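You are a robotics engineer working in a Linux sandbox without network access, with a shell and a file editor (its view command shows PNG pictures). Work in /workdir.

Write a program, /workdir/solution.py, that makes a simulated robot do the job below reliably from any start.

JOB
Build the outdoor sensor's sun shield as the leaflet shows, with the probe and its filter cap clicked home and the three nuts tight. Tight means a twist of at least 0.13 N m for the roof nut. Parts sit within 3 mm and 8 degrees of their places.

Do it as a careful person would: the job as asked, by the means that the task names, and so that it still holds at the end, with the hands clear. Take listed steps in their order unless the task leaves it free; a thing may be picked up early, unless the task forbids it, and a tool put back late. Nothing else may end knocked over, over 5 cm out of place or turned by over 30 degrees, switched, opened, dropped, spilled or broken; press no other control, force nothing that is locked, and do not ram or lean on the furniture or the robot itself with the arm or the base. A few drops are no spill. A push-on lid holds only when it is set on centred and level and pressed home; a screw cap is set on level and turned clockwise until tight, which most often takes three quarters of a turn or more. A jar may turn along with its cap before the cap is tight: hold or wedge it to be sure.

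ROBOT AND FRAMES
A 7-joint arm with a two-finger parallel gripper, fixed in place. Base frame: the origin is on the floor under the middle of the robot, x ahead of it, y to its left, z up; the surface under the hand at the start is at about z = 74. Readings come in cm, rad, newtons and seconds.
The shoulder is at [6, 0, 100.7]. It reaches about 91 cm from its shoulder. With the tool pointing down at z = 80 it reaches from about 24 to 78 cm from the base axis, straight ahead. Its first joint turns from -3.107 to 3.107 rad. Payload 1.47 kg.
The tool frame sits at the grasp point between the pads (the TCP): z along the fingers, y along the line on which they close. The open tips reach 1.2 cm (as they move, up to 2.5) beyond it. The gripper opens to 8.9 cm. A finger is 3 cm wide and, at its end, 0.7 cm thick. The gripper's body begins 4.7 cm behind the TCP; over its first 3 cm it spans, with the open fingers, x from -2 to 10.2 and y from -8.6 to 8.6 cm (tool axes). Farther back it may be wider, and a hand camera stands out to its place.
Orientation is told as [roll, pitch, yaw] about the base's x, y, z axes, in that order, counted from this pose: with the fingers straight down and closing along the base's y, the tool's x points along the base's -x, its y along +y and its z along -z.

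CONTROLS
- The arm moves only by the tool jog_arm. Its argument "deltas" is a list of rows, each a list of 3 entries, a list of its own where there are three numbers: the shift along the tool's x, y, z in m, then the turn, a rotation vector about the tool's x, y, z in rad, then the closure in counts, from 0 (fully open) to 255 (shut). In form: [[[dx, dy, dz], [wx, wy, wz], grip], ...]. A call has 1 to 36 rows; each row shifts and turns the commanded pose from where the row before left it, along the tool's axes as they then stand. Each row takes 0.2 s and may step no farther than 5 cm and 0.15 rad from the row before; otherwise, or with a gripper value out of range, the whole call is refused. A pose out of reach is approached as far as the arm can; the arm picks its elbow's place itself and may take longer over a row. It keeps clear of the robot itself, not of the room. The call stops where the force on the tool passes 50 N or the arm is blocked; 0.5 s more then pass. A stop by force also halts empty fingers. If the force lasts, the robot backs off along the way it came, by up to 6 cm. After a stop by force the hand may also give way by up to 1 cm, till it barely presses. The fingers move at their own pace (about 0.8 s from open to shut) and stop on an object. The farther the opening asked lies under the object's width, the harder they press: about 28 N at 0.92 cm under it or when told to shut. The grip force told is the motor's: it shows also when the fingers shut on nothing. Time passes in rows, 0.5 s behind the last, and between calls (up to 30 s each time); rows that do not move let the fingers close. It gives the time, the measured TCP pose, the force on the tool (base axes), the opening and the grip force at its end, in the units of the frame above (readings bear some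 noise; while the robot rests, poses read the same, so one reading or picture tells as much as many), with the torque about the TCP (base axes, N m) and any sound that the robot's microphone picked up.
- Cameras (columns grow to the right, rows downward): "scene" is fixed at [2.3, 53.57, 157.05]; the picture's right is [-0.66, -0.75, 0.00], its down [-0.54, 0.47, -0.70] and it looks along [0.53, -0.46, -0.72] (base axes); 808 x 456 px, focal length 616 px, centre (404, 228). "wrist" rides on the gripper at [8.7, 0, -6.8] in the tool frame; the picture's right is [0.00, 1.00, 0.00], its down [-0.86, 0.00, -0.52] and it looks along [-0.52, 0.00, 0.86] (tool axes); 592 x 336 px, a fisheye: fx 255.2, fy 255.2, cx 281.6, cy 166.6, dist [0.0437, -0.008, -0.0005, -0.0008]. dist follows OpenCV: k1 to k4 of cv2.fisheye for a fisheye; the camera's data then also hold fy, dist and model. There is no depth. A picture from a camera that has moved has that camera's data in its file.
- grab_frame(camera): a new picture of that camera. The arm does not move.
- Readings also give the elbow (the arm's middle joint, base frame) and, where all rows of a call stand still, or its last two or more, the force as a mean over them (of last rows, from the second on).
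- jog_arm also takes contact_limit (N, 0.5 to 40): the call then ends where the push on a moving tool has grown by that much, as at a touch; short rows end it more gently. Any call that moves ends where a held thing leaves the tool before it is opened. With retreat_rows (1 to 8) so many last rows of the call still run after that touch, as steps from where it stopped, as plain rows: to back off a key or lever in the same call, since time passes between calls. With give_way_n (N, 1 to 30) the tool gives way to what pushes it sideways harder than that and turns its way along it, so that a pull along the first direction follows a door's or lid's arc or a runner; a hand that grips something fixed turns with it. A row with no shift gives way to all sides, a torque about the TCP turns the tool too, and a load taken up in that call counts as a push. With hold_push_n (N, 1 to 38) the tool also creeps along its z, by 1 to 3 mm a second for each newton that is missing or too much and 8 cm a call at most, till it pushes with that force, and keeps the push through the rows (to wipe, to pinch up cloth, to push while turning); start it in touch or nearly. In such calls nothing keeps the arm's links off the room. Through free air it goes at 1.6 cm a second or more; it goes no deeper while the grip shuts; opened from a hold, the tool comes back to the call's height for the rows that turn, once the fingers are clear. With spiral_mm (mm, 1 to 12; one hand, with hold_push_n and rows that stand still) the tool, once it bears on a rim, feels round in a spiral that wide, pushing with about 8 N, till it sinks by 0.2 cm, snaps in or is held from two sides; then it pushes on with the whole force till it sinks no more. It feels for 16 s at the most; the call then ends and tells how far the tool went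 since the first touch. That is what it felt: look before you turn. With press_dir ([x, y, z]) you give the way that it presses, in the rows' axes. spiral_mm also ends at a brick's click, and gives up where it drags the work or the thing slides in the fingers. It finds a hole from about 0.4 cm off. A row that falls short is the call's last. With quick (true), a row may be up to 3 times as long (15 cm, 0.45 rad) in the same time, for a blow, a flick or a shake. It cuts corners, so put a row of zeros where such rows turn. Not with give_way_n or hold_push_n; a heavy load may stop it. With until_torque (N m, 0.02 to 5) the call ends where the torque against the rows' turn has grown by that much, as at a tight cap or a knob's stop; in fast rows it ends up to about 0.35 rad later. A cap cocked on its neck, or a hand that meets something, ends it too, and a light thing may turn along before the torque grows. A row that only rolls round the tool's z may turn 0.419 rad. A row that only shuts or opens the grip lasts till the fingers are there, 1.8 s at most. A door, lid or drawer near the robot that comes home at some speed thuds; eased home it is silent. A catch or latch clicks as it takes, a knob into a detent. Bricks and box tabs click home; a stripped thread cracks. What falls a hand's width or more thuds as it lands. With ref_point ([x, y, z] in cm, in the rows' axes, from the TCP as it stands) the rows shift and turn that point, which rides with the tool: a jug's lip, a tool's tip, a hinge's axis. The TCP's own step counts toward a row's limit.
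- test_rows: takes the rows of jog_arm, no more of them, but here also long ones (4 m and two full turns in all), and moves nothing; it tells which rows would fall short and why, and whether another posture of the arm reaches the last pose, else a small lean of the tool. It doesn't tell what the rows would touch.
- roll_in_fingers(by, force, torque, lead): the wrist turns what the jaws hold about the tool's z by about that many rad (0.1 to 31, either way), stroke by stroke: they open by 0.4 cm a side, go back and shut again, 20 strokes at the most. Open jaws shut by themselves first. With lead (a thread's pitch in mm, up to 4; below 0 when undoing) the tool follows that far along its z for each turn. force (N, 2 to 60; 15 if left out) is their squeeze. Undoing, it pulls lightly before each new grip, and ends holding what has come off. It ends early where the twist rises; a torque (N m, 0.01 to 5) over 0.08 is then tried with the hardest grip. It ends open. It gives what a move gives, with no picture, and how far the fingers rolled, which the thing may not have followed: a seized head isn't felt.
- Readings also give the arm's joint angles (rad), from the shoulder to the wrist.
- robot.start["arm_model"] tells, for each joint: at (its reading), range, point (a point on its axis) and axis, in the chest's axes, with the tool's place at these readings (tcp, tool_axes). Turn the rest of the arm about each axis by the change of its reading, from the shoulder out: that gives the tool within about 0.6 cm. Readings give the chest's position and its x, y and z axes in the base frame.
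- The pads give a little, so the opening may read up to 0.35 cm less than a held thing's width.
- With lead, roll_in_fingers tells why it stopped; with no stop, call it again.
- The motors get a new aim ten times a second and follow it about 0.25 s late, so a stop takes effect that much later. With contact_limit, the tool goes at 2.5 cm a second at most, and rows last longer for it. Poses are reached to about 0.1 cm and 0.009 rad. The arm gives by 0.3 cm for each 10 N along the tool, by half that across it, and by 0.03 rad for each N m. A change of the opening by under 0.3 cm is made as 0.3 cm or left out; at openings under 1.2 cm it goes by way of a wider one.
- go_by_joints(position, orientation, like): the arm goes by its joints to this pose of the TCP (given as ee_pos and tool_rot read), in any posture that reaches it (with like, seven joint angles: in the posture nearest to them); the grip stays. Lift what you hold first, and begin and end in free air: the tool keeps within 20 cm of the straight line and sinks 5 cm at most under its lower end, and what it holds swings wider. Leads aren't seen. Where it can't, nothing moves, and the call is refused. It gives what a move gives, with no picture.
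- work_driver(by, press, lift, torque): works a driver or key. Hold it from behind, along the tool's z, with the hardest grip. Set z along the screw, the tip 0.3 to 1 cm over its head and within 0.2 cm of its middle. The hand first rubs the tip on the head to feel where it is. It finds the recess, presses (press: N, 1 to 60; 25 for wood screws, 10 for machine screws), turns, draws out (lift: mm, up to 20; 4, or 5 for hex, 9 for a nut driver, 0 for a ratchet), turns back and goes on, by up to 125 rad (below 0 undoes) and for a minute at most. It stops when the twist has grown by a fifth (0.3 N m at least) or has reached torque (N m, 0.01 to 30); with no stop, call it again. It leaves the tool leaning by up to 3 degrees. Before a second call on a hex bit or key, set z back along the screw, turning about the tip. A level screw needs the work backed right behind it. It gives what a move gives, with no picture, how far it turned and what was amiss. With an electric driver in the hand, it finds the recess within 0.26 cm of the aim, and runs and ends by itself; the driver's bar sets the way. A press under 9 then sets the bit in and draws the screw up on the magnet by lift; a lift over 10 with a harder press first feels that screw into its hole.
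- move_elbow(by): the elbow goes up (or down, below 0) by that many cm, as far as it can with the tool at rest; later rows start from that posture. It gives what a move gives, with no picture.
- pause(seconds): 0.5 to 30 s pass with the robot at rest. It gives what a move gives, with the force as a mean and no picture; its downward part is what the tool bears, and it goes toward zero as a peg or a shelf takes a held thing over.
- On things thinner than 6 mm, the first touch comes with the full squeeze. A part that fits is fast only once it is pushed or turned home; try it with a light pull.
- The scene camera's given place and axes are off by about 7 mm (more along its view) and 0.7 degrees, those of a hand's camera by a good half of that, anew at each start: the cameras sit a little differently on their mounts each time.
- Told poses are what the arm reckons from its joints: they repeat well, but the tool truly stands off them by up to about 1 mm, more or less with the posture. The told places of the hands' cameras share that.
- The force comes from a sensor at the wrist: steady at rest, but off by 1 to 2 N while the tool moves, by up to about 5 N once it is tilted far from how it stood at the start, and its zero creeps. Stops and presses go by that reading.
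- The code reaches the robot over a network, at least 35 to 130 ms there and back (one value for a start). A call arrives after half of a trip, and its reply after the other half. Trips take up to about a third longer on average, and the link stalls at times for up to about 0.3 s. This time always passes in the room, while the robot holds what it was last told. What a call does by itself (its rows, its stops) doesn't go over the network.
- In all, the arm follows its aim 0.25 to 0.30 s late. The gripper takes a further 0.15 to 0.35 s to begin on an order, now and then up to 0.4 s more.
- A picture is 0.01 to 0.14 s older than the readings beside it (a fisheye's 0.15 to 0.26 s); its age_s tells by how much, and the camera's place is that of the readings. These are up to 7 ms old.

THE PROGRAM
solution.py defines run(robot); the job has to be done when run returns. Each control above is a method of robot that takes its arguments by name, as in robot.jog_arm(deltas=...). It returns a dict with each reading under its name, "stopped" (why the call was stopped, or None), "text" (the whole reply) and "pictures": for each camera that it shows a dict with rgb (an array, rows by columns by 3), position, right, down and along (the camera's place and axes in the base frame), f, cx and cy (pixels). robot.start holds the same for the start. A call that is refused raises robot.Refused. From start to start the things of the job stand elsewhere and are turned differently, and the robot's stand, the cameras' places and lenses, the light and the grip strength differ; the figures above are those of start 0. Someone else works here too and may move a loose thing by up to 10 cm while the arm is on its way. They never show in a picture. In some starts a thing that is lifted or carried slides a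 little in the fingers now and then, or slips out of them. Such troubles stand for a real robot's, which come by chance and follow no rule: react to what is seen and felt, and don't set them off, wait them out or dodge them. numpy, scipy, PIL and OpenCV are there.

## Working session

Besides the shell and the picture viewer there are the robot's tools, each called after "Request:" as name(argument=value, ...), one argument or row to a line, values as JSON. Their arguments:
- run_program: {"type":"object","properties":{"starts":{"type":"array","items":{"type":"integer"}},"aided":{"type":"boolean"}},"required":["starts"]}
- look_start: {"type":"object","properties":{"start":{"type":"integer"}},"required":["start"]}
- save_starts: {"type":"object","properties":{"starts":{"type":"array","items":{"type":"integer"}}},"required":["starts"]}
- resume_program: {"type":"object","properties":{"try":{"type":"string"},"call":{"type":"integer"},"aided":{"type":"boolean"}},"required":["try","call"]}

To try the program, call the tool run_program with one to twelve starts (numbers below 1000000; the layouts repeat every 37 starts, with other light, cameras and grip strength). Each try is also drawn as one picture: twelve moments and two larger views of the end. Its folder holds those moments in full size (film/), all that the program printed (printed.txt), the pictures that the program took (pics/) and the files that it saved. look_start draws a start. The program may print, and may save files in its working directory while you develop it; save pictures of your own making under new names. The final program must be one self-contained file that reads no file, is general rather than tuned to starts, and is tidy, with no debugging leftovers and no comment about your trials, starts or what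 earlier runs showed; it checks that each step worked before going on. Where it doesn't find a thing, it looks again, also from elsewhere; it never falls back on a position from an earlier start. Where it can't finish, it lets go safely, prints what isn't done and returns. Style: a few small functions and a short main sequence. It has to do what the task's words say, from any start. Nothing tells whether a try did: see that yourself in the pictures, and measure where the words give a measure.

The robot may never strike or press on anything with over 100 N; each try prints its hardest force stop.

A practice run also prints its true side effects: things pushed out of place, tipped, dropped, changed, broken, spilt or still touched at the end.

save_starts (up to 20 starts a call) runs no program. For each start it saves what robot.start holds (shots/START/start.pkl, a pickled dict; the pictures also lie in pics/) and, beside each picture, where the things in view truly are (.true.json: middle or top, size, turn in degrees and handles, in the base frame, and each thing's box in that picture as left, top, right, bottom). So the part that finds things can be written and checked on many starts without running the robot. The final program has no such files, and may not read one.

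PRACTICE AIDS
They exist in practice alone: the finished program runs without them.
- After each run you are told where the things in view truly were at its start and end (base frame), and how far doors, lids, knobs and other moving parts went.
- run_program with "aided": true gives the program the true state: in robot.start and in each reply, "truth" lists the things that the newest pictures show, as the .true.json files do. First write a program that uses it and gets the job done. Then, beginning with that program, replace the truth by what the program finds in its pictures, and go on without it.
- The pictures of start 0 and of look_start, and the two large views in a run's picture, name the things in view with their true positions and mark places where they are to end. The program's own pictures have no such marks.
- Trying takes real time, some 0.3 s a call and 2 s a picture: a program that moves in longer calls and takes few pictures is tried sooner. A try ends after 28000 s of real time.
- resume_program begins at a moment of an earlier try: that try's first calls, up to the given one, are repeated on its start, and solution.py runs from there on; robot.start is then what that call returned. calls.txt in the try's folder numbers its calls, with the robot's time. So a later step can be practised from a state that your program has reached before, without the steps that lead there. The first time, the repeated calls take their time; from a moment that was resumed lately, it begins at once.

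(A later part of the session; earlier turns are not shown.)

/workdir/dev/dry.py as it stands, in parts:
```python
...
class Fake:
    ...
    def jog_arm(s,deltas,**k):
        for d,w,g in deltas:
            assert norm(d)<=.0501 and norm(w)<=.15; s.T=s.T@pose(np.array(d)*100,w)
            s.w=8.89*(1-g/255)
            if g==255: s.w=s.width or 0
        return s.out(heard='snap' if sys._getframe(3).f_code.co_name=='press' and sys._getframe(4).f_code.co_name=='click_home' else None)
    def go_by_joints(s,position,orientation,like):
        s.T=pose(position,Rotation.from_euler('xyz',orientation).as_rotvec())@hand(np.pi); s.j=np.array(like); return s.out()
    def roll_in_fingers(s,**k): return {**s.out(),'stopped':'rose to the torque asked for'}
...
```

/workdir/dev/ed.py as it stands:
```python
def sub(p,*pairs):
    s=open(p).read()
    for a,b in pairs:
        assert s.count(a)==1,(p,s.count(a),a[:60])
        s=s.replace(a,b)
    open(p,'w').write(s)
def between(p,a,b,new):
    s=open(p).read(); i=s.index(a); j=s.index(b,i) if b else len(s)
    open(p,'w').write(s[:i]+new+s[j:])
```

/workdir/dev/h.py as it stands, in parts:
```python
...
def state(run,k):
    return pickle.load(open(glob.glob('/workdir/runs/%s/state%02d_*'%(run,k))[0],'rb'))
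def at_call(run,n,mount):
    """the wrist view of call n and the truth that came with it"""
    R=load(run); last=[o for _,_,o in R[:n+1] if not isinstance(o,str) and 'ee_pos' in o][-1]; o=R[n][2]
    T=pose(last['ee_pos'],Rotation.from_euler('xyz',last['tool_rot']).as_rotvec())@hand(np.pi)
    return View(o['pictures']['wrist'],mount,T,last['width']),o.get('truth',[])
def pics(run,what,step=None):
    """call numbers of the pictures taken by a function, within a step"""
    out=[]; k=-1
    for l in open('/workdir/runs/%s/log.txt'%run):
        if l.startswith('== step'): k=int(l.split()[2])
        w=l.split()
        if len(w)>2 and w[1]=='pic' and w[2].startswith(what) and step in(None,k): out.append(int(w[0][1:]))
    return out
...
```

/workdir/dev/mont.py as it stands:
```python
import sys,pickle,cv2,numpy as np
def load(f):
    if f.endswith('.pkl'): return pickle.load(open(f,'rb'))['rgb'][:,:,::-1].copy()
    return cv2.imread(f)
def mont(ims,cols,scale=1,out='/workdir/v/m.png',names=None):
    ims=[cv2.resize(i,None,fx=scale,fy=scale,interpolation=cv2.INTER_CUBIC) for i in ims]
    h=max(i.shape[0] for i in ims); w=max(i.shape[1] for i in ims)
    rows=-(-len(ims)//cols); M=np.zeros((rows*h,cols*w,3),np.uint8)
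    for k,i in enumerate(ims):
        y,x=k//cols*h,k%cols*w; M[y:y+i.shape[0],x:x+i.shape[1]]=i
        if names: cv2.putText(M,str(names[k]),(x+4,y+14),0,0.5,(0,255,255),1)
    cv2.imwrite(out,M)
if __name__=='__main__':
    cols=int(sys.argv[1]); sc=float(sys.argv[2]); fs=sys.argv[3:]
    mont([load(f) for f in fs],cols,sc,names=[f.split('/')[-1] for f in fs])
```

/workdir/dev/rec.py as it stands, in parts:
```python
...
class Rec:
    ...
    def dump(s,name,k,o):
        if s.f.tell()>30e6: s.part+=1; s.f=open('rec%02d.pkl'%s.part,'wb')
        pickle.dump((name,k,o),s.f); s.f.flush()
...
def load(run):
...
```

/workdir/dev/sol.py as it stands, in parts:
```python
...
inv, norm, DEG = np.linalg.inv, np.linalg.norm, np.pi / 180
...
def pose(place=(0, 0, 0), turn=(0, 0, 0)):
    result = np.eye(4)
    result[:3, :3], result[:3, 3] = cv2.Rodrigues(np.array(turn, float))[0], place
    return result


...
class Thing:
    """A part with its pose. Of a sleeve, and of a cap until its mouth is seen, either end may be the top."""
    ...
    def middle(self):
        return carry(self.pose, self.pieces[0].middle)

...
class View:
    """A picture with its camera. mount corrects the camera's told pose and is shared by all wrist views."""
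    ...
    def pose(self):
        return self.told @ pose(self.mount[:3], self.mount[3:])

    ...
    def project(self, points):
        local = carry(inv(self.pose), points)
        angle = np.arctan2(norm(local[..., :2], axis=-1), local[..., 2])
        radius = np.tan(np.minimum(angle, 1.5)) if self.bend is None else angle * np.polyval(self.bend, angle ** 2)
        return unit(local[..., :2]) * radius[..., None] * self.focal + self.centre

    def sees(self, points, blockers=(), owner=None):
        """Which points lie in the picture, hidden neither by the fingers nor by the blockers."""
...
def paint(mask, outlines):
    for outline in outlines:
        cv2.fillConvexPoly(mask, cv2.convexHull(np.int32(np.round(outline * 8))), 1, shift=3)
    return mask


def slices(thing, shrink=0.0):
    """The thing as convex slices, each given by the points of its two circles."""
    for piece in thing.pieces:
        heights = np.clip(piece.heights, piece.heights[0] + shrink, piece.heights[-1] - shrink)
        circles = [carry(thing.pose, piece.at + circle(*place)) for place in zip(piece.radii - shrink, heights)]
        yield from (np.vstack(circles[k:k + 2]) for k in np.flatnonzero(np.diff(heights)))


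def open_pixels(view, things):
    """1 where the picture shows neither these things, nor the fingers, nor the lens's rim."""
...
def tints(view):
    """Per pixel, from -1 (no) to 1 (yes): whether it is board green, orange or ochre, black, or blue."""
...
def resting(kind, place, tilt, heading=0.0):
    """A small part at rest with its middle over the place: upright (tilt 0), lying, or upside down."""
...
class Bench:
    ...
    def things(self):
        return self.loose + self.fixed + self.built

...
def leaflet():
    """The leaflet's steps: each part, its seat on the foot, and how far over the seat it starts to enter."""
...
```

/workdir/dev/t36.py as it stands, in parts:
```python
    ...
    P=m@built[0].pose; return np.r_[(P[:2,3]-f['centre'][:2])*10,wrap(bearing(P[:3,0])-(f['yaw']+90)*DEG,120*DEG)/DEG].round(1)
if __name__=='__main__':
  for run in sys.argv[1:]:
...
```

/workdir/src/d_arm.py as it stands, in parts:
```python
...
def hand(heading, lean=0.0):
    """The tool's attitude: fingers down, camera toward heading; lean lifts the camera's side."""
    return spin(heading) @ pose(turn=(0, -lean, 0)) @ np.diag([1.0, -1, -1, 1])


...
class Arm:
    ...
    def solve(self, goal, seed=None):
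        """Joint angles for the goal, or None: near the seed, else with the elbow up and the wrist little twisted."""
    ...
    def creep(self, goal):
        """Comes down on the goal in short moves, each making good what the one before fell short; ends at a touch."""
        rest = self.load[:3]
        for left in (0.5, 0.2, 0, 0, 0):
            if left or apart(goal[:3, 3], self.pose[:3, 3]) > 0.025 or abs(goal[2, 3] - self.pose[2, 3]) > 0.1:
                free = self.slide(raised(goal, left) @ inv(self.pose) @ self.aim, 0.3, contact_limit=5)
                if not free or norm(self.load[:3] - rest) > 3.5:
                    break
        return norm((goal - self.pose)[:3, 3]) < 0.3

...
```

```bash
cd /workdir; sed -i 's/return norm((goal - self.pose)\[:3, 3\]) < 0.3/return norm((goal - self.pose)[:3, 3]) < 0.25/' src/d_arm.py
python3 - <<'E'
import sys; sys.path.insert(0,'dev')
from ed import *
sub('dev/dry.py',("sys._getframe(3).f_code.co_name=='press' and sys._getframe(4).f_code.co_name=='click_home'","sys._getframe(4).f_code.co_name=='press' and sys._getframe(5).f_code.co_name=='push_in'"),
("        s.T=pose(position,","        if os.environ.get('R'): raise s.Refused\n        s.T=pose(position,"),
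("            s.w=8.89*(1-g/255)\n","            s.w=8.89*(1-g/255)\n            if os.environ.get('R'): j=s.arm.solve(s.T,s.j); s.j=s.j if j is None else j\n"))
E
(R=1 timeout 500 python3 dev/dry.py 27 29 17 & timeout 500 python3 dev/dry.py 16 14 22 26; wait) 2>&1 | cut -c1-220 | tail -30
```

```text
16 388 29s put[-30.  25.] put[240.  15.] (no nut)
   UNREACHABLE [ 59.405  -0.099 100.47 ] ['travel', 'swing', 'follow', '<genexpr>']
   UNREACHABLE [ 56.529   3.    100.999] ['travel', 'swing', 'follow', '<genexpr>']
27 449 53s put[-60.  25.] put[240.  35.] put[90. 15.] put[180. -25.] put[240.  60.] (no nut)
14 390 34s put[210.  15.] put[180.  15.] (no nut)
29 412 39s put[-30.   0.] put[-60.  25.] put[ 0. 15.] (no nut)
22 390 32s put[30. 15.] put[ 0. 15.] (no nut)
26 369 27s put[ 0. 35.] (no nut)
17 416 42s put[-30.   0.] put[60. 45.] put[240.   0.] (no nut)
```

```bash
cd /workdir; echo '{"minutes":120,"until":16,"quick_nuts":true}' > dev/cfg.json; python3 -c "import sys;sys.path.insert(0,'dev');import h; print(len(h.leaflet()))"; cp dev/sol.py old/sol021.py
```

```text
16
```

Request:
run_program(
  starts=[27,29,17,16,33,13,15,14,20,22,26,35],
  aided=true,
)

```text
start 27: the program ran to its end; ended at 1225 s after 712 calls; force stops 0; side effects: none; picture: runs/021_start27/film.png
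truly, at the start (base frame, cm): shield foot middle [62.0, -15.0, 82.9], turned -90.0 degrees; louvre ring middle [59.0, 5.0, 76.2], turned -76.0 degrees; louvre ring middle [59.0, 18.7, 76.2], turned -122.0 degrees; louvre ring middle [72.5, 5.0, 76.2], turned -49.0 degrees; louvre ring middle [59.0, -35.0, 76.2], turned -99.0 degrees; louvre ring middle [59.0, -48.7, 76.2], turned -63.0 degrees; louvre ring middle [81.9, 21.3, 76.2], turned -57.0 degrees; shut louvre middle [72.5, -48.7, 76.2], turned -70.0 degrees; roof sleeve middle [55.5, -5.0, 75.9], turned -90.0 degrees; roof sleeve middle [60.5, -5.0, 75.9], turned -90.0 degrees; roof sleeve middle [65.5, -5.0, 75.9], turned -90.0 degrees; shield roof middle [72.5, -35.0, 76.2], turned -107.0 degrees; sensor probe middle [72.0, -25.0, 78.3], turned -90.0 degrees; filter cap middle [74.8, -12.4, 75.8], turned 173.0 degrees; roof nut middle [47.0, -20.6, 75.1], turned 17.0 degrees; roof nut middle [51.1, -11.1, 75.1], turned -180.0 degrees
truly, at the end (base frame, cm): shield foot middle [61.9, -15.0, 82.9], turned -89.0 degrees; louvre ring middle [61.9, -15.0, 79.6], turned -90.0 degrees; louvre ring middle [62.0, -15.0, 82.8], turned 151.0 degrees; louvre ring middle [61.9, -15.0, 81.2], turned -88.0 degrees; louvre ring middle [61.9, -15.0, 78.0], turned -90.0 degrees; louvre ring middle [61.9, -15.0, 84.4], turned -89.0 degrees; louvre ring middle [61.9, -15.0, 86.0], turned 151.0 degrees; shut louvre middle [61.9, -15.0, 87.6], turned 151.0 degrees; shield roof middle [62.0, -14.9, 90.2], turned -90.0 degrees; roof nut middle [60.4, -17.8, 91.7], turned 178.0 degrees; roof nut middle [60.3, -12.2, 91.7], turned 162.0 degrees; roof nut middle [65.2, -14.9, 91.7], turned 155.0 degrees; sun shield board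 middle [68.0, -15.0, 75.1], turned -90.0 degrees; sun shield leaflet middle [95.0, -15.0, 87.3], turned -90.0 degrees
ring: the fingers met something; looking again
done 1225.3

start 29: the program ran to its end; ended at 1505 s after 804 calls; force stops 0; side effects: shield nut1 is still touched; picture: runs/021_start29/film.png
truly, at the start (base frame, cm): shield foot middle [62.0, -5.0, 82.9], turned -90.0 degrees; louvre ring middle [59.0, 15.0, 76.2], turned -76.0 degrees; louvre ring middle [59.0, 28.7, 76.2], turned -122.0 degrees; louvre ring middle [72.5, 15.0, 76.2], turned -49.0 degrees; louvre ring middle [59.0, -25.0, 76.2], turned -99.0 degrees; louvre ring middle [59.0, -38.7, 76.2], turned -63.0 degrees; louvre ring middle [79.9, 33.4, 76.0], turned 90.0 degrees; shut louvre middle [72.5, -38.7, 76.2], turned -70.0 degrees; roof sleeve middle [51.2, -7.3, 74.9], turned 149.0 degrees; roof sleeve middle [50.3, -11.9, 74.9], turned 22.0 degrees; roof sleeve middle [65.5, 5.0, 75.9], turned -90.0 degrees; shield roof middle [72.5, -25.0, 76.2], turned -107.0 degrees; sensor probe middle [72.0, -15.0, 78.3], turned -90.0 degrees; filter cap middle [72.7, 0.3, 75.8], turned 130.0 degrees; roof nut middle [55.5, -15.0, 76.1], turned -90.0 degrees; roof nut middle [60.5, -15.0, 76.1], turned -90.0 degrees
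truly, at the end (base frame, cm): shield foot middle [62.0, -5.0, 82.9], turned -90.0 degrees; louvre ring middle [61.9, -4.9, 79.6], turned 150.0 degrees; louvre ring middle [62.0, -5.0, 82.8], turned 149.0 degrees; louvre ring middle [62.1, -4.9, 81.2], turned -90.0 degrees; louvre ring middle [62.1, -5.0, 78.0], turned -90.0 degrees; louvre ring middle [61.9, -5.0, 84.4], turned -90.0 degrees; louvre ring middle [61.9, -5.0, 86.0], turned -90.0 degrees; shut louvre middle [62.0, -5.0, 87.6], turned -90.0 degrees; shield roof middle [62.0, -5.0, 90.2], turned -90.0 degrees; roof nut middle [59.0, -32.6, 76.0], turned -91.0 degrees; roof nut middle [60.4, -2.2, 91.7], turned -66.0 degrees; roof nut middle [65.2, -5.0, 91.7], turned 155.0 degrees; sun shield board middle [68.0, -5.0, 75.1], turned -90.0 degrees; sun shield leaflet middle [95.0, -5.0, 87.3], turned -90.0 degrees
sleeve: it slipped out of the fingers; looking again
nut: the fingers cannot get at it; looking again
nut: it slipped out of the fingers; looking again
nut: the fingers cannot get at it; looking again
nut: the fingers cannot get at it; looking again
TimeoutError: wall clock guard

start 17: the program ran to its end; ended at 899 s after 521 calls; force stops 0; side effects: none; picture: runs/021_start17/film.png
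truly, at the start (base frame, cm): shield foot middle [57.0, -15.0, 82.9], turned -90.0 degrees; louvre ring middle [54.0, 5.0, 76.2], turned -76.0 degrees; louvre ring middle [54.0, 18.7, 76.2], turned -122.0 degrees; louvre ring middle [67.5, 5.0, 76.2], turned -49.0 degrees; louvre ring middle [54.0, -35.0, 76.2], turned -99.0 degrees; louvre ring middle [54.0, -48.7, 76.2], turned -63.0 degrees; louvre ring middle [67.5, 18.7, 76.2], turned -138.0 degrees; shut louvre middle [74.9, -50.6, 76.2], turned 97.0 degrees; roof sleeve middle [46.1, -6.1, 74.6], turned 88.0 degrees; roof sleeve middle [55.5, -5.0, 75.9], turned -90.0 degrees; roof sleeve middle [46.0, -18.6, 74.9], turned -46.0 degrees; shield roof middle [67.5, -35.0, 76.2], turned -107.0 degrees; sensor probe middle [67.0, -25.0, 78.3], turned -90.0 degrees; filter cap middle [71.9, -17.6, 75.8], turned -112.0 degrees; roof nut middle [46.2, -11.6, 75.1], turned -4.0 degrees; roof nut middle [55.5, -25.0, 76.1], turned -90.0 degrees
truly, at the end (base frame, cm): shield foot middle [57.0, -15.0, 82.9], turned -90.0 degrees; louvre ring middle [57.0, -15.0, 79.6], turned -89.0 degrees; louvre ring middle [57.0, -15.0, 82.8], turned 149.0 degrees; louvre ring middle [57.0, -15.0, 81.2], turned -91.0 degrees; louvre ring middle [57.0, -15.0, 78.0], turned -89.0 degrees; louvre ring middle [57.0, -15.1, 84.4], turned -90.0 degrees; louvre ring middle [56.9, -15.0, 86.0], turned 150.0 degrees; shut louvre middle [56.9, -15.0, 87.6], turned 150.0 degrees; roof sleeve middle [55.4, -17.9, 88.9], turned -114.0 degrees; roof sleeve middle [55.3, -12.1, 88.9], turned 113.0 degrees; shield roof middle [56.9, -15.1, 90.2], turned -90.0 degrees; roof nut middle [46.2, -11.6, 75.1], turned -4.0 degrees; roof nut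 middle [55.5, -25.0, 76.1], turned -90.0 degrees; roof nut middle [60.5, -25.0, 76.1], turned -90.0 degrees; sun shield board middle [63.0, -15.0, 75.1], turned -90.0 degrees
nut: the fingers cannot get at it; looking again
sol.GiveUp: the arm finds no place to look from

start 16: the program ran to its end; ended at 1275 s after 756 calls; force stops 0; side effects: none; picture: runs/021_start16/film.png
truly, at the start (base frame, cm): shield foot middle [39.5, -47.7, 82.9], turned -135.0 degrees; louvre ring middle [51.5, -31.4, 76.2], turned -121.0 degrees; louvre ring middle [61.2, -21.7, 76.2], turned -167.0 degrees; louvre ring middle [61.1, -41.0, 76.2], turned -94.0 degrees; louvre ring middle [23.3, -59.7, 76.2], turned -144.0 degrees; louvre ring middle [13.6, -69.4, 76.2], turned -108.0 degrees; louvre ring middle [70.8, -31.3, 76.2], turned 177.0 degrees; shut louvre middle [23.1, -78.9, 76.2], turned -115.0 degrees; roof sleeve middle [32.3, -37.2, 74.6], turned 38.0 degrees; roof sleeve middle [45.5, -39.5, 75.9], turned -135.0 degrees; roof sleeve middle [49.1, -43.1, 75.9], turned -135.0 degrees; shield roof middle [32.8, -69.2, 76.2], turned -152.0 degrees; sensor probe middle [39.5, -61.8, 78.3], turned -135.0 degrees; filter cap middle [41.0, -75.3, 75.8], turned 10.0 degrees; roof nut middle [29.5, -45.1, 76.1], turned -165.0 degrees; roof nut middle [31.4, -53.7, 76.1], turned -135.0 degrees
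truly, at the end (base frame, cm): shield foot middle [39.5, -47.7, 82.9], turned -135.0 degrees; louvre ring middle [39.5, -47.7, 79.6], turned 105.0 degrees; louvre ring middle [39.5, -47.7, 82.8], turned 105.0 degrees; louvre ring middle [39.5, -47.7, 81.2], turned -135.0 degrees; louvre ring middle [39.5, -47.8, 78.0], turned -135.0 degrees; louvre ring middle [39.5, -47.7, 84.4], turned -134.0 degrees; louvre ring middle [39.4, -47.7, 86.0], turned 105.0 degrees; shut louvre middle [39.4, -47.7, 87.6], turned -135.0 degrees; shield roof middle [39.4, -47.7, 90.2], turned 104.0 degrees; roof nut middle [18.4, -63.2, 76.1], turned -104.0 degrees; roof nut middle [49.5, -32.1, 76.0], turned 66.0 degrees; roof nut middle [41.8, -50.0, 91.7], turned 110.0 degrees; sun shield board middle [43.8, -51.9, 75.1], turned -135.0 degrees; sun shield leaflet middle [63.6, -70.7, 87.3], turned -135.0 degrees
cap: the fingers met something; looking again
nut: the fingers cannot get at it; looking again
nut: the fingers cannot get at it; looking again
TimeoutError: wall clock guard

start 33: the program ran to its end; ended at 1569 s after 833 calls; force stops 0; side effects: none; picture: runs/021_start33/film.png
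truly, at the start (base frame, cm): shield foot middle [62.0, -15.0, 82.9], turned -90.0 degrees; louvre ring middle [59.0, 5.0, 76.2], turned -76.0 degrees; louvre ring middle [59.0, 18.7, 76.2], turned -122.0 degrees; louvre ring middle [72.5, 5.0, 76.2], turned -49.0 degrees; louvre ring middle [59.0, -35.0, 76.2], turned -99.0 degrees; louvre ring middle [59.0, -48.7, 76.2], turned -63.0 degrees; louvre ring middle [72.5, 18.7, 76.2], turned -138.0 degrees; shut louvre middle [72.5, -48.7, 76.2], turned -70.0 degrees; roof sleeve middle [51.2, -15.1, 74.9], turned 179.0 degrees; roof sleeve middle [60.5, -5.0, 75.9], turned -90.0 degrees; roof sleeve middle [51.1, -10.6, 74.9], turned 163.0 degrees; shield roof middle [72.5, -35.0, 76.2], turned -107.0 degrees; sensor probe middle [72.0, -25.0, 78.3], turned -90.0 degrees; filter cap middle [79.1, -8.6, 75.8], turned 32.0 degrees; roof nut middle [55.5, -25.0, 76.1], turned -90.0 degrees; roof nut middle [60.5, -25.0, 76.1], turned -90.0 degrees
truly, at the end (base frame, cm): shield foot middle [61.3, -13.9, 82.9], turned -75.0 degrees; louvre ring middle [61.2, -13.9, 79.6], turned -76.0 degrees; louvre ring middle [61.2, -13.9, 82.8], turned 164.0 degrees; louvre ring middle [61.2, -13.9, 81.2], turned -76.0 degrees; louvre ring middle [61.3, -14.0, 78.0], turned -75.0 degrees; louvre ring middle [61.3, -13.9, 84.4], turned -76.0 degrees; louvre ring middle [61.4, -13.9, 86.0], turned 165.0 degrees; shut louvre middle [61.4, -13.8, 87.6], turned 165.0 degrees; shield roof middle [61.3, -13.9, 90.2], turned -75.0 degrees; roof nut middle [55.5, -25.0, 76.1], turned -90.0 degrees; roof nut middle [60.5, -25.0, 76.1], turned -90.0 degrees; roof nut middle [65.5, -25.0, 76.1], turned -90.0 degrees; sun shield board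 middle [68.0, -15.0, 75.1], turned -90.0 degrees; sun shield leaflet middle [95.0, -15.0, 87.3], turned -90.0 degrees
probe: it sits askew in the fingers; looking again
ring: it is not where it was; looking again
sleeve: the foot is not where it was; looking again
nut: the fingers cannot get at it; looking again
nut: the fingers cannot get at it; looking again
nut: the fingers cannot get at it; looking again
nut: the fingers cannot get at it; looking again
nut: the fingers cannot get at it; looking again
nut: the fingers cannot get at it; looking again
TimeoutError: wall clock guard

start 13: the program ran to its end; ended at 1337 s after 742 calls; force stops 0; side effects: shield nut0 is still touched; picture: runs/021_start13/film.png
truly, at the start (base frame, cm): shield foot middle [57.0, -10.0, 82.9], turned -90.0 degrees; louvre ring middle [54.0, 10.0, 76.2], turned -76.0 degrees; louvre ring middle [54.0, 23.7, 76.2], turned -122.0 degrees; louvre ring middle [67.5, 10.0, 76.2], turned -49.0 degrees; louvre ring middle [54.0, -30.0, 76.2], turned -99.0 degrees; louvre ring middle [54.0, -43.7, 76.2], turned -63.0 degrees; louvre ring middle [67.5, 23.7, 76.2], turned -138.0 degrees; shut louvre middle [76.6, -44.6, 76.2], turned 88.0 degrees; roof sleeve middle [45.2, -8.7, 74.6], turned -95.0 degrees; roof sleeve middle [55.5, 0.0, 75.9], turned -90.0 degrees; roof sleeve middle [46.3, -2.6, 74.9], turned 158.0 degrees; shield roof middle [67.5, -30.0, 76.2], turned -107.0 degrees; sensor probe middle [67.0, -20.0, 78.3], turned -90.0 degrees; filter cap middle [76.6, -9.4, 75.8], turned 78.0 degrees; roof nut middle [50.5, -20.0, 76.1], turned -90.0 degrees; roof nut middle [55.5, -20.0, 76.1], turned -90.0 degrees
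truly, at the end (base frame, cm): shield foot middle [57.0, -10.0, 82.9], turned -90.0 degrees; louvre ring middle [57.0, -10.0, 79.6], turned -89.0 degrees; louvre ring middle [56.9, -10.1, 82.8], turned 150.0 degrees; louvre ring middle [57.0, -10.1, 81.2], turned -90.0 degrees; louvre ring middle [57.0, -10.0, 78.0], turned -90.0 degrees; louvre ring middle [56.9, -10.1, 84.4], turned -90.0 degrees; louvre ring middle [56.9, -10.1, 86.0], turned 150.0 degrees; shut louvre middle [57.0, -10.1, 87.6], turned -90.0 degrees; shield roof middle [56.9, -10.0, 90.2], turned -90.0 degrees; roof nut middle [53.1, -27.8, 85.9], turned -121.0 degrees; roof nut middle [60.2, -10.0, 91.7], turned 118.0 degrees; roof nut middle [55.4, -7.2, 91.7], turned 92.0 degrees; sun shield board middle [63.0, -10.0, 75.1], turned -90.0 degrees; sun shield leaflet middle [90.0, -10.0, 87.3], turned -90.0 degrees; purple t-shirt middle [55.4, -69.1, 78.6], its own corners (two of the hem, then the upper outer ends) [[65.2, -73.3, 74.2], [62.0, -71.5, 74.1], [65.1, -65.1, 77.1], [65.0, -66.5, 74.4]], the middle of its top edge [49.6, -66.9, 81.9], 12% lying open
shut louvre: it is not where it was; looking again
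nut: the fingers cannot get at it; looking again
TimeoutError: wall clock guard

start 15: the program ran to its end; ended at 1451 s after 801 calls; force stops 0; side effects: none; picture: runs/021_start15/film.png
truly, at the start (base frame, cm): shield foot middle [57.0, -10.0, 82.9], turned -90.0 degrees; louvre ring middle [54.0, 10.0, 76.2], turned -76.0 degrees; louvre ring middle [54.0, 23.7, 76.2], turned -122.0 degrees; louvre ring middle [67.5, 10.0, 76.2], turned -49.0 degrees; louvre ring middle [54.0, -30.0, 76.2], turned -99.0 degrees; louvre ring middle [54.0, -43.7, 76.2], turned -63.0 degrees; louvre ring middle [75.7, 28.2, 76.2], turned 73.0 degrees; shut louvre middle [67.5, -43.7, 76.2], turned -70.0 degrees; roof sleeve middle [46.4, -11.1, 74.9], turned 155.0 degrees; roof sleeve middle [55.5, 0.0, 75.9], turned -90.0 degrees; roof sleeve middle [60.5, 0.0, 75.9], turned -90.0 degrees; shield roof middle [67.5, -30.0, 76.2], turned -107.0 degrees; sensor probe middle [67.0, -20.0, 78.3], turned -90.0 degrees; filter cap middle [76.0, -14.2, 75.8], turned -82.0 degrees; roof nut middle [44.6, -13.8, 75.0], turned 179.0 degrees; roof nut middle [46.1, -6.6, 75.1], turned 91.0 degrees
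truly, at the end (base frame, cm): shield foot middle [57.0, -10.2, 82.9], turned -90.0 degrees; louvre ring middle [56.9, -10.2, 79.6], turned -90.0 degrees; louvre ring middle [56.9, -10.2, 82.8], turned 149.0 degrees; louvre ring middle [56.9, -10.3, 81.2], turned -90.0 degrees; louvre ring middle [56.9, -10.2, 78.0], turned -90.0 degrees; shield roof middle [57.0, -10.1, 90.2], turned -90.0 degrees; roof nut middle [44.6, -13.8, 75.0], turned 179.0 degrees; roof nut middle [60.2, -10.2, 91.7], turned 86.0 degrees; roof nut middle [55.3, -7.4, 91.7], turned 93.0 degrees; sun shield board middle [63.0, -10.0, 75.1], turned -90.0 degrees; sun shield leaflet middle [90.0, -10.0, 87.3], turned -90.0 degrees
probe: it sits askew in the fingers; looking again
probe: it slipped out of the fingers; looking again
probe: the fingers did not close on it; looking again
nut: the fingers cannot get at it; looking again
nut: the fingers cannot get at it; looking again
nut: the fingers cannot get at it; looking again
TimeoutError: wall clock guard

start 14: the program ran to its end; ended at 1091 s after 697 calls; force stops 0; side effects: none; picture: runs/021_start14/film.png
truly, at the start (base frame, cm): shield foot middle [57.0, 10.0, 82.9], turned -90.0 degrees; louvre ring middle [54.0, 30.0, 76.2], turned -76.0 degrees; louvre ring middle [54.0, 43.7, 76.2], turned -122.0 degrees; louvre ring middle [67.5, 30.0, 76.2], turned -49.0 degrees; louvre ring middle [54.0, -10.0, 76.2], turned -99.0 degrees; louvre ring middle [54.0, -23.7, 76.2], turned -63.0 degrees; louvre ring middle [67.5, 43.7, 76.2], turned -138.0 degrees; shut louvre middle [67.5, -23.7, 76.2], turned -70.0 degrees; roof sleeve middle [50.5, 20.0, 75.9], turned -90.0 degrees; roof sleeve middle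 [46.3, 9.0, 74.9], turned 28.0 degrees; roof sleeve middle [60.5, 20.0, 75.9], turned -90.0 degrees; shield roof middle [67.5, -10.0, 76.2], turned -107.0 degrees; sensor probe middle [67.0, 0.0, 78.3], turned -90.0 degrees; filter cap middle [76.0, 19.6, 75.8], turned 109.0 degrees; roof nut middle [50.5, 0.0, 76.1], turned -90.0 degrees; roof nut middle [46.1, 0.9, 75.1], turned 176.0 degrees
truly, at the end (base frame, cm): shield foot middle [57.0, 10.1, 82.9], turned -90.0 degrees; louvre ring middle [57.0, 10.1, 78.0], turned -90.0 degrees; louvre ring middle [57.0, 10.1, 84.4], turned -90.0 degrees; louvre ring middle [57.1, 10.1, 81.2], turned 30.0 degrees; louvre ring middle [57.1, 10.1, 79.6], turned -90.0 degrees; louvre ring middle [57.1, 10.0, 82.8], turned 30.0 degrees; louvre ring middle [57.0, 10.1, 86.0], turned 30.0 degrees; shut louvre middle [57.0, 10.0, 87.6], turned 30.0 degrees; shield roof middle [57.0, 10.1, 90.2], turned -91.0 degrees; roof nut middle [55.4, 12.9, 91.7], turned 90.0 degrees; roof nut middle [55.4, 7.3, 91.7], turned 104.0 degrees; roof nut middle [60.3, 10.1, 91.7], turned 166.0 degrees; sun shield board middle [63.0, 10.0, 75.1], turned -90.0 degrees; sun shield leaflet middle [90.0, 10.0, 87.3], turned -90.0 degrees
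done 1091.3

start 20: the program ran to its end; ended at 1445 s after 781 calls; force stops 0; side effects: none; picture: runs/021_start20/film.png
truly, at the start (base frame, cm): shield foot middle [57.0, -5.0, 82.9], turned -90.0 degrees; louvre ring middle [54.0, 15.0, 76.2], turned -76.0 degrees; louvre ring middle [54.0, 28.7, 76.2], turned -122.0 degrees; louvre ring middle [67.5, 15.0, 76.2], turned -49.0 degrees; louvre ring middle [54.0, -25.0, 76.2], turned -99.0 degrees; louvre ring middle [54.0, -38.7, 76.2], turned -63.0 degrees; louvre ring middle [67.5, 28.7, 76.2], turned -138.0 degrees; shut louvre middle [67.5, -38.7, 76.2], turned -70.0 degrees; roof sleeve middle [45.1, -8.0, 74.6], turned 96.0 degrees; roof sleeve middle [46.4, -14.1, 74.9], turned -157.0 degrees; roof sleeve middle [60.5, 5.0, 75.9], turned -90.0 degrees; shield roof middle [67.5, -25.0, 76.2], turned -107.0 degrees; sensor probe middle [67.0, -15.0, 78.3], turned -90.0 degrees; filter cap middle [75.5, -10.9, 75.8], turned 67.0 degrees; roof nut middle [50.5, -15.0, 76.1], turned -90.0 degrees; roof nut middle [55.5, -15.0, 76.1], turned -90.0 degrees
truly, at the end (base frame, cm): shield foot middle [56.9, -4.9, 82.9], turned -89.0 degrees; louvre ring middle [57.0, -4.9, 79.6], turned 151.0 degrees; louvre ring middle [57.0, -4.9, 82.8], turned 151.0 degrees; louvre ring middle [56.9, -4.9, 81.2], turned -89.0 degrees; louvre ring middle [56.8, -5.0, 78.0], turned -89.0 degrees; louvre ring middle [57.0, -5.0, 84.4], turned -89.0 degrees; louvre ring middle [56.9, -5.0, 86.0], turned 151.0 degrees; shut louvre middle [56.9, -5.0, 87.6], turned -89.0 degrees; shield roof middle [56.9, -5.0, 90.2], turned -90.0 degrees; roof nut middle [53.0, -28.7, 76.0], turned 90.0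 degrees; roof nut middle [60.2, -4.9, 91.7], turned 177.0 degrees; roof nut middle [55.3, -2.1, 91.7], turned 93.0 degrees; sun shield board middle [63.0, -5.0, 75.1], turned -90.0 degrees; purple t-shirt middle [55.4, -64.1, 78.6], its own corners (two of the hem, then the upper outer ends) [[65.2, -68.3, 74.2], [62.0, -66.5, 74.1], [65.1, -60.1, 77.1], [65.0, -61.5, 74.4]], the middle of its top edge [49.5, -61.9, 81.9], 12% lying open; sun shield leaflet middle [90.0, -5.0, 87.3], turned -90.0 degrees
nut: the fingers cannot get at it; looking again
nut: the fingers cannot get at it; looking again
nut: the fingers cannot get at it; looking again
nut: the fingers cannot get at it; looking again
nut: the fingers cannot get at it; looking again
nut: the fingers cannot get at it; looking again
nut: the fingers cannot get at it; looking again
TimeoutError: wall clock guard

start 22: the program ran to its end; ended at 1256 s after 715 calls; force stops 1, the hardest at 50 N; side effects: none; picture: runs/021_start22/film.png
truly, at the start (base frame, cm): shield foot middle [62.0, -5.0, 82.9], turned -90.0 degrees; louvre ring middle [59.0, 15.0, 76.2], turned -76.0 degrees; louvre ring middle [59.0, 28.7, 76.2], turned -122.0 degrees; louvre ring middle [72.5, 15.0, 76.2], turned -49.0 degrees; louvre ring middle [59.0, -25.0, 76.2], turned -99.0 degrees; louvre ring middle [59.0, -38.7, 76.2], turned -63.0 degrees; louvre ring middle [72.5, 28.7, 76.2], turned -138.0 degrees; shut louvre middle [72.5, -38.7, 76.2], turned -70.0 degrees; roof sleeve middle [49.7, 0.6, 74.6], turned 94.0 degrees; roof sleeve middle [60.5, 5.0, 75.9], turned -90.0 degrees; roof sleeve middle [65.5, 5.0, 75.9], turned -90.0 degrees; shield roof middle [72.5, -25.0, 76.2], turned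 -107.0 degrees; sensor probe middle [72.0, -15.0, 78.3], turned -90.0 degrees; filter cap middle [80.9, -6.8, 75.8], turned -137.0 degrees; roof nut middle [55.5, -15.0, 76.1], turned -90.0 degrees; roof nut middle [51.2, -13.0, 75.1], turned 61.0 degrees
truly, at the end (base frame, cm): shield foot middle [62.1, -5.2, 82.9], turned -91.0 degrees; louvre ring middle [62.1, -5.2, 78.0], turned -92.0 degrees; shield roof middle [62.1, -5.2, 90.2], turned -92.0 degrees; roof nut middle [60.6, -2.3, 91.7], turned 70.0 degrees; roof nut middle [58.8, -28.1, 76.0], turned -59.0 degrees; roof nut middle [65.4, -5.2, 91.7], turned 153.0 degrees; sun shield board middle [68.0, -5.0, 75.1], turned -90.0 degrees; sun shield leaflet middle [95.0, -5.0, 87.3], turned -90.0 degrees
nut: the fingers met something; looking again
nut: the fingers cannot get at it; looking again
TimeoutError: wall clock guard

start 26: the program ran to its end; ended at 1262 s after 715 calls; force stops 0; side effects: shield nut0 is still touched; picture: runs/021_start26/film.png
truly, at the start (base frame, cm): shield foot middle [57.0, -10.0, 82.9], turned -90.0 degrees; louvre ring middle [54.0, 10.0, 76.2], turned -76.0 degrees; louvre ring middle [54.0, 23.7, 76.2], turned -122.0 degrees; louvre ring middle [67.5, 10.0, 76.2], turned -49.0 degrees; louvre ring middle [54.0, -30.0, 76.2], turned -99.0 degrees; louvre ring middle [54.0, -43.7, 76.2], turned -63.0 degrees; louvre ring middle [67.5, 23.7, 76.2], turned -138.0 degrees; shut louvre middle [75.3, -47.3, 76.2], turned 166.0 degrees; roof sleeve middle [47.6, -4.6, 75.9], turned 164.0 degrees; roof sleeve middle [44.7, -16.3, 74.6], turned -82.0 degrees; roof sleeve middle [60.5, 0.0, 75.9], turned -90.0 degrees; shield roof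 middle [67.5, -30.0, 76.2], turned -107.0 degrees; sensor probe middle [67.0, -20.0, 78.3], turned -90.0 degrees; filter cap middle [70.2, -10.4, 75.8], turned -14.0 degrees; roof nut middle [46.2, -20.1, 75.1], turned 51.0 degrees; roof nut middle [55.5, -20.0, 76.1], turned -90.0 degrees
truly, at the end (base frame, cm): shield foot middle [57.0, -10.4, 82.9], turned -84.0 degrees; louvre ring middle [57.0, -10.3, 78.0], turned -85.0 degrees; louvre ring middle [57.0, -10.3, 82.8], turned 156.0 degrees; louvre ring middle [57.0, -10.3, 81.2], turned -84.0 degrees; louvre ring middle [57.0, -10.3, 79.6], turned -83.0 degrees; louvre ring middle [57.0, -10.3, 84.4], turned -84.0 degrees; louvre ring middle [57.0, -10.3, 86.0], turned 156.0 degrees; shut louvre middle [57.0, -10.4, 87.6], turned 156.0 degrees; shield roof middle [57.1, -10.4, 90.2], turned -86.0 degrees; roof nut middle [55.1, -27.7, 77.6], turned 23.0 degrees; roof nut middle [60.3, -10.1, 91.7], turned -178.0 degrees; roof nut middle [55.1, -7.8, 91.7], turned 99.0 degrees; sun shield board middle [63.0, -10.0, 75.1], turned -90.0 degrees; sun shield leaflet middle [90.0, -10.0, 87.3], turned -90.0 degrees; purple t-shirt middle [55.4, -69.1, 78.6], its own corners (two of the hem, then the upper outer ends) [[65.2, -73.3, 74.2], [62.0, -71.5, 74.1], [65.1, -65.1, 77.1], [65.0, -66.5, 74.4]], the middle of its top edge [49.6, -66.9, 81.9], 12% lying open
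nut: the fingers cannot get at it; looking again
nut: the foot is not where it was; looking again
TimeoutError: wall clock guard

start 35: the program ran to its end; ended at 1200 s after 692 calls; force stops 0; side effects: none; picture: runs/021_start35/film.png
truly, at the start (base frame, cm): shield foot middle [57.0, -10.0, 82.9], turned -90.0 degrees; louvre ring middle [54.0, 10.0, 76.2], turned -76.0 degrees; louvre ring middle [54.0, 23.7, 76.2], turned -122.0 degrees; louvre ring middle [67.5, 10.0, 76.2], turned -49.0 degrees; louvre ring middle [54.0, -30.0, 76.2], turned -99.0 degrees; louvre ring middle [54.0, -43.7, 76.2], turned -63.0 degrees; louvre ring middle [67.5, 23.7, 76.2], turned -138.0 degrees; shut louvre middle [67.5, -43.7, 76.2], turned -70.0 degrees; roof sleeve middle [44.4, -15.0, 74.6], turned -86.0 degrees; roof sleeve middle [55.5, 0.0, 75.9], turned -90.0 degrees; roof sleeve middle [60.5, 0.0, 75.9], turned -90.0 degrees; shield roof middle [67.5, -30.0, 76.2], turned -107.0 degrees; sensor probe middle [67.0, -20.0, 78.3], turned -90.0 degrees; filter cap middle [74.8, -4.3, 75.8], turned -51.0 degrees; roof nut middle [50.5, -20.0, 76.1], turned -90.0 degrees; roof nut middle [55.5, -20.0, 76.1], turned -90.0 degrees
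truly, at the end (base frame, cm): shield foot middle [57.0, -10.0, 82.9], turned -90.0 degrees; louvre ring middle [57.0, -9.9, 79.6], turned -90.0 degrees; louvre ring middle [57.1, -10.0, 82.8], turned 150.0 degrees; louvre ring middle [57.0, -9.9, 81.2], turned 150.0 degrees; louvre ring middle [57.0, -10.0, 78.0], turned -90.0 degrees; louvre ring middle [57.0, -10.0, 84.4], turned -90.0 degrees; louvre ring middle [57.0, -10.0, 86.0], turned 149.0 degrees; shield roof middle [56.9, -10.0, 90.2], turned -90.0 degrees; roof nut middle [55.4, -12.8, 91.7], turned 142.0 degrees; roof nut middle [55.4, -7.1, 91.7], turned 85.0 degrees; roof nut middle [60.3, -10.0, 91.7], turned 146.0 degrees; sun shield board middle [63.0, -10.0, 75.1], turned -90.0 degrees; sun shield leaflet middle [90.0, -10.0, 87.3], turned -90.0 degrees
nut: the fingers cannot get at it; looking again
nut: the fingers met something; looking again
done 1200.1
```

```bash
cd /workdir; for s in 33 20 35; do echo "--- $s"; sed -n '/== step 13/,$p' runs/021_start$s/log.txt | grep '> refit\|> grasp\|!!\|== step\|> put' | sed -E 's/ +/ /g' | cut -c1-100 | head -24; done; for s in 27 14 35 33; do grep -A1 '== step' runs/021_start$s/log.txt | grep -o ' t[0-9]* [0-9]\{6\}' | awk '{printf "%s/%s ",$1,substr($2,1,4)} END{print ""}'; done
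```

```text
--- 33
== step 13 nut cpu 235
 > refit nut [60.43 -9.08 76.1 ] 0.17 0.32
 !! nut: the fingers cannot get at it; looking again
 > refit nut [ 56.46 -12.54 76.1 ] 0.28 0.73
 !! nut: the fingers cannot get at it; looking again
 > refit nut [ 56.48 -12.49 76.1 ] 0.23 0.72
 !! nut: the fingers cannot get at it; looking again
 > refit nut [ 56.49 -12.47 76.1 ] 0.27 0.75
 !! nut: the fingers cannot get at it; looking again
 > refit nut [ 56.47 -12.51 76.1 ] 0.24 0.7
 !! nut: the fingers cannot get at it; looking again
 > refit nut [ 56.41 -12.55 76.1 ] 0.27 0.73
 !! nut: the fingers cannot get at it; looking again
--- 20
== step 13 nut cpu 108
 > refit nut [51.45 -7.28 75.99] 0.06 0.91
 !! nut: the fingers cannot get at it; looking again
 > refit nut [ 55.56 -14.85 76.09] 0.63 0.98
 > grasp 1.52 0 False -75.0
 > refit nut [ 55.59 -14.79 76.09] 0.51 1.0
 > grasp 1.08 0 False -75.0
== step 14 nut cpu 146
 > refit nut [ 50.14 -14.6 76.1 ] 0.07 0.86
 > grasp 7.15 2 False -30.0
 > refit nut [ 50.11 -14.69 76.1 ] 0.02 0.9
 > grasp 6.7 2 False -30.0
 > put [ 53.07 -28.77 75.99] [1. 0. 0.] 180.0 -25.31
 > refit nut [ 60.64 -14.83 76.1 ] 0.65 0.98
 > grasp 0.74 0 False -60.0
 > refit nut [ 60.5 -14.82 76.1 ] 0.6 1.0
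 > grasp 0.25 0 False -60.0
== step 15 nut cpu 169
 > refit nut [52.03 -6.79 75.99] 0.07 0.72
 !! nut: the fingers cannot get at it; looking again
 > refit nut [52. -6.73 75.99] 0.04 0.72
 !! nut: the fingers cannot get at it; looking again
 > refit nut [51.61 -7.61 75.99] 0.03 0.9
 !! nut: the fingers cannot get at it; looking again
--- 35
== step 13 nut cpu 106
 > refit nut [ 60.42 -19.94 76.1 ] 0.57 0.99
 > grasp 0.89 0 False -45.0
 > refit nut [ 60.44 -19.87 76.1 ] 0.49 1.0
 > grasp 0.39 0 False -45.0
== step 14 nut cpu 116
 > refit nut [ 55.43 -19.97 76.1 ] 0.36 1.0
 > grasp 1.29 0 False -45.0
 > refit nut [ 55.48 -19.86 76.1 ] 0.3 1.0
 > grasp 0.88 0 False -45.0
== step 15 nut cpu 129
 > refit nut [ 51.61 -10.94 75.99] 0.03 0.79
 !! nut: the fingers cannot get at it; looking again
 > refit nut [ 50.23 -19.78 75.99] 0.13 0.99
 > grasp 5.66 1 False -15.91
 > grasp 7.16 1 False -15.91
 !! nut: the fingers met something; looking again
 > refit nut [ 50.34 -19.86 75.99] 0.12 0.98
 > grasp 7.16 2 False 1.47
 > refit nut [ 50.33 -19.82 75.99] 0.11 0.87
 > grasp 6.66 2 False 1.11
 > put [ 53.1 -26.14 75.99] [ 0.87 -0.5 0. ] -30.0 30.08
 > refit nut [ 53.29 -26.21 76.11] 0.57 0.99
 > grasp 0.36 0 False -15.0
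t62/0525 t134/0532 t195/0537 t242/0541 t289/0545 t336/0549 t437/0556 t481/0600 t556/0606 t632/0612 t693/0617 t752/0624 t813/0628 t891/0633 t970/0644 t1057/0653 
t60/0525 t131/0531 t294/0545 t342/0549 t392/0553 t440/0557 t486/0601 t528/0605 t604/0611 t648/0615 t713/0619 t763/0624 t823/0629 t864/0632 t945/0643 t1027/0652 
t58/0526 t128/0533 t231/0542 t278/0545 t328/0549 t377/0553 t426/0557 t471/0600 t520/0604 t593/0609 t654/0615 t706/0622 t762/0626 t802/0628 t886/0639 t975/0649 
t60/0526 t230/0540 t367/0551 t456/0558 t506/0602 t626/0613 t672/0616 t717/0619 t768/0623 t844/0628 t909/0633 t980/0638 t1160/0652 t1244/0658 
```

```bash
cd /workdir; cat > dev/t38.py <<'E'
"""close views of finds in a step: picture and black tint"""
from h import *
def tile(v,at,half=60,scale=3):
    o=np.round(v.project(np.array(at,float))).astype(int)-half; cut=lambda im: cv2.resize(cv2.copyMakeBorder(im,*[600]*4,0)[o[1]+600:o[1]+600+2*half,o[0]+600:o[0]+600+2*half],None,fx=scale,fy=scale,interpolation=cv2.INTER_CUBIC)
    return np.vstack([cut(np.uint8(np.clip(v.rgb[...,::-1]/255,0,1)**.7*255)),cut(np.uint8(np.dstack([(tints(v)['black']+1)*127]*3)))])
if __name__=='__main__':
  ims=[]
  for run,step,k,at in (('021_start20',14,0,(50.5,-15,76)),('021_start35',15,0,(50.5,-20,76)),('021_start33',13,0,(58,-12,76))):
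    m=state(run,0)[0].arm.mount; N=pics(run,'view_of<find',step); print(N)
    ims+=[tile(at_call(run,n,m)[0],at,50,3) for n in N[k:k+2]]
  cv2.imwrite('v/m.png',np.hstack(ims))
E
python3 dev/t38.py
```

```text
[586, 588, 590, 592, 616, 618, 622, 624]
[586, 589, 606, 608, 631, 633, 655, 657]
[714, 716, 734, 738, 755, 759, 776, 780, 797, 801, 818, 822]
```

View /workdir/v/m.png

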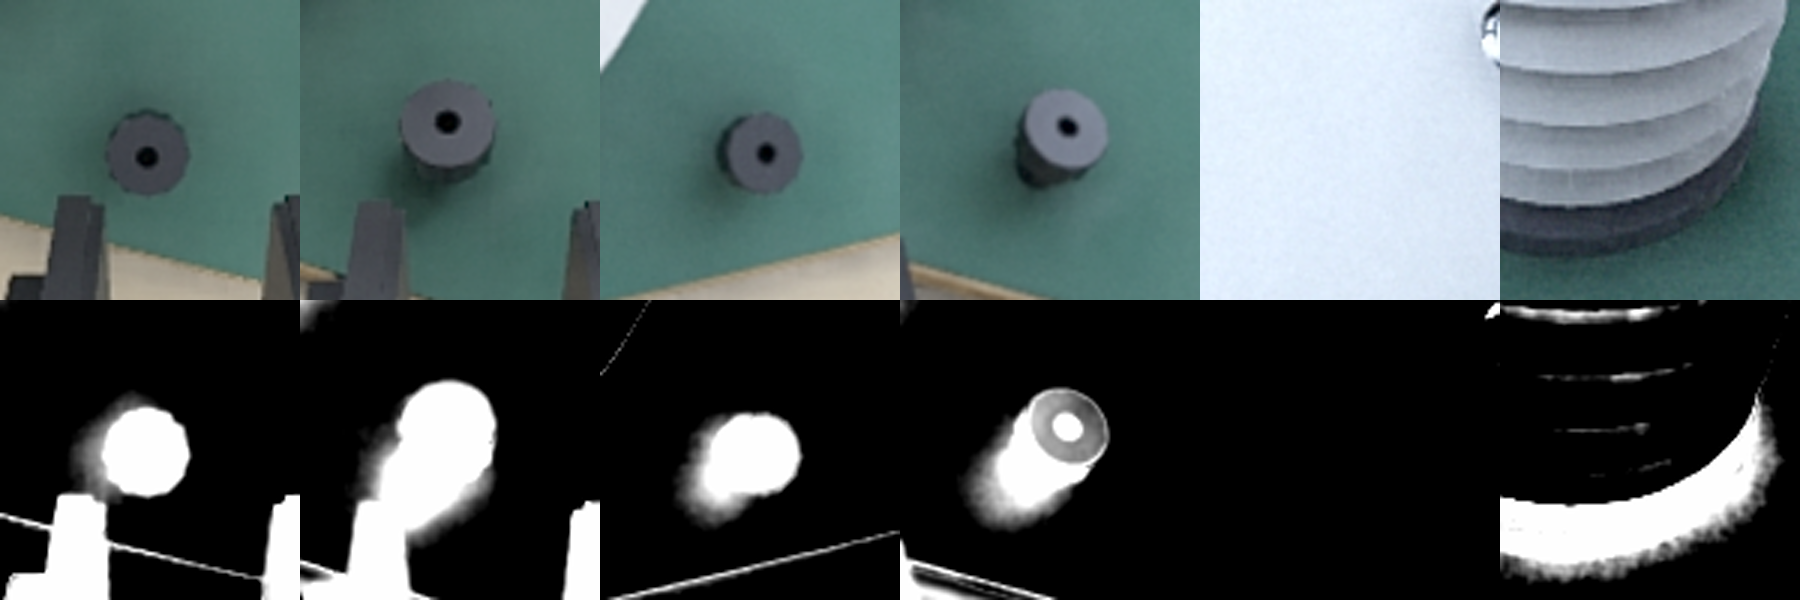

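```bash
cd /workdir; cat > dev/t39.py <<'E'
"""harvest close views (find) of dark parts from a batch: data/dark_RUN.pkl"""
from h import *
for run in sorted(r[5:] for r in glob.glob('runs/%s*'%sys.argv[1])):
    m=state(run,0)[0].arm.mount; R=load(run); out=[]; last=None; want={}
    for step in (0,13,14,15):
        if not glob.glob('runs/%s/state%02d*'%(run,step)): continue
        for n in pics(run,'view_of<find',step)[:8]: want[n]=step
    for n,(a,b,o) in enumerate(R):
        if isinstance(o,str): continue
        if 'ee_pos' in o: last=o
        if n in want:
            T=pose(last['ee_pos'],Rotation.from_euler('xyz',last['tool_rot']).as_rotvec())@hand(np.pi); v=View(o['pictures']['wrist'],m,T,last['width']); v.rgb=np.uint8(v.rgb); out.append((n,want[n],v,o.get('truth',[])))
    pickle.dump(out,open('data/dark_%s.pkl'%run,'wb')); print(run,len(out),end='; ')
E
python3 dev/t39.py 021; cat > dev/t40.py <<'E'
from h import *
np.set_printoptions(precision=2)
def feats(v):
    G=cv2.GaussianBlur(v.rgb,(0,0),.7); T=tints(v); b=np.median(G[T['board']>=1],0); N=G/b
    return N[...,1],((N[...,0]+N[...,2])/2-N[...,1])/(N[...,1]+.05)
for f in sorted(glob.glob('data/dark_021*')):
    S={'probe':[],'nut':[],'shadow':[]}
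    for n,step,v,truth in pickle.load(open(f,'rb')):
        v.rgb=np.float32(v.rgb); sh,gr=feats(v); things=[]
        for t in truth:
            c=np.array(t['centre'])
            if t['name']=='sensor probe' and t['tilt']<3 and c[2]<79: things.append(resting('probe',(*c[:2],75),0))
            if t['name']=='roof nut' and t['tilt']<3 and abs(c[2]-76.1)<.1: things.append(resting('nut',(*c[:2],75),0))
        for t in things:
            if norm(t.middle-v.eye)>30 or not v.sees(t.middle[None],[Thing('foot',pose((*[u for u in truth if 'foot' in u['name']][0]['centre'][:2],75)))] if any('foot' in u['name'] for u in truth) else [])[0]: continue
            op=open_pixels(v,[]); inner=paint(np.zeros(sh.shape,np.uint8),map(v.project,slices(t,.2)))*op>0
            outer=paint(np.zeros(sh.shape,np.uint8),map(v.project,slices(t))); ring=(cv2.dilate(outer,np.ones((31,31)))>0)&(cv2.dilate(outer,np.ones((9,9)))==0)&(op>0)&(sh<.65)
            if t.kind=='probe': inner&=sh<.6
            S[t.kind].append(np.c_[sh[inner],gr[inner]]); S['shadow'].append(np.c_[sh[ring],gr[ring]])
    print(f[19:-4].ljust(3),*['%s sh%s gr%s'%(k[:3],np.percentile(np.vstack(x)[:,0],[10,90]),np.percentile(np.vstack(x)[:,1],[10,50,90])) for k,x in S.items() if x and len(np.vstack(x))])
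E
echo; python3 dev/t40.py
```

```text
021_start13 18; 021_start14 8; 021_start15 18; 021_start16 12; 021_start17 4; 021_start20 22; 021_start22 12; 021_start26 16; 021_start27 12; 021_start29 12; 021_start33 12; 021_start35 14; 
13  pro sh[0.26 0.5 ] gr[0.11 0.2  0.4 ] nut sh[0.2  0.79] gr[0.18 0.38 0.4 ] sha sh[0.5  0.65] gr[-0.04 -0.02  0.01]
14  pro sh[0.27 0.5 ] gr[0.11 0.2  0.41] nut sh[0.21 0.56] gr[0.17 0.38 0.41] sha sh[0.19 0.64] gr[-0.04  0.24  0.4 ]
15  pro sh[0.22 0.52] gr[0.06 0.23 0.45]
16  pro sh[0.27 0.46] gr[0.11 0.19 0.39] nut sh[0.14 0.87] gr[0.09 0.38 0.4 ] sha sh[0.39 0.64] gr[-0.04 -0.02  0.34]
17  pro sh[0.29 0.5 ] gr[0.1  0.18 0.38] nut sh[0.15 1.98] gr[0.08 0.35 0.39] sha sh[0.45 0.64] gr[-0.05 -0.02  0.27]
20  pro sh[0.28 0.49] gr[0.12 0.21 0.38] nut sh[0.15 0.89] gr[0.07 0.38 0.4 ] sha sh[0.36 0.64] gr[-0.05 -0.03  0.01]
22  pro sh[0.28 0.51] gr[0.13 0.22 0.42] nut sh[0.16 0.91] gr[0.13 0.38 0.4 ] sha sh[0.51 0.64] gr[-0.05 -0.04 -0.02]
26  pro sh[0.28 0.49] gr[0.12 0.22 0.39] nut sh[0.28 1.47] gr[0.21 0.37 0.41] sha sh[0.52 0.65] gr[-0.05 -0.02  0.  ]
27  pro sh[0.28 0.53] gr[0.11 0.22 0.39] nut sh[0.26 0.76] gr[0.16 0.38 0.4 ]
29  pro sh[0.28 0.51] gr[0.13 0.24 0.43] nut sh[0.2  0.87] gr[0.19 0.37 0.41] sha sh[0.48 0.64] gr[-0.06 -0.03  0.01]
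33  pro sh[0.26 0.51] gr[0.1  0.21 0.4 ] nut sh[0.15 2.37] gr[0.12 0.38 0.4 ] sha sh[0.14 0.64] gr[-0.07 -0.02  0.15]
35  pro sh[0.29 0.49] gr[0.11 0.21 0.38] nut sh[0.22 0.73] gr[0.21 0.37 0.39] sha sh[0.49 0.64] gr[-0.05 -0.03 -0.  ]
```

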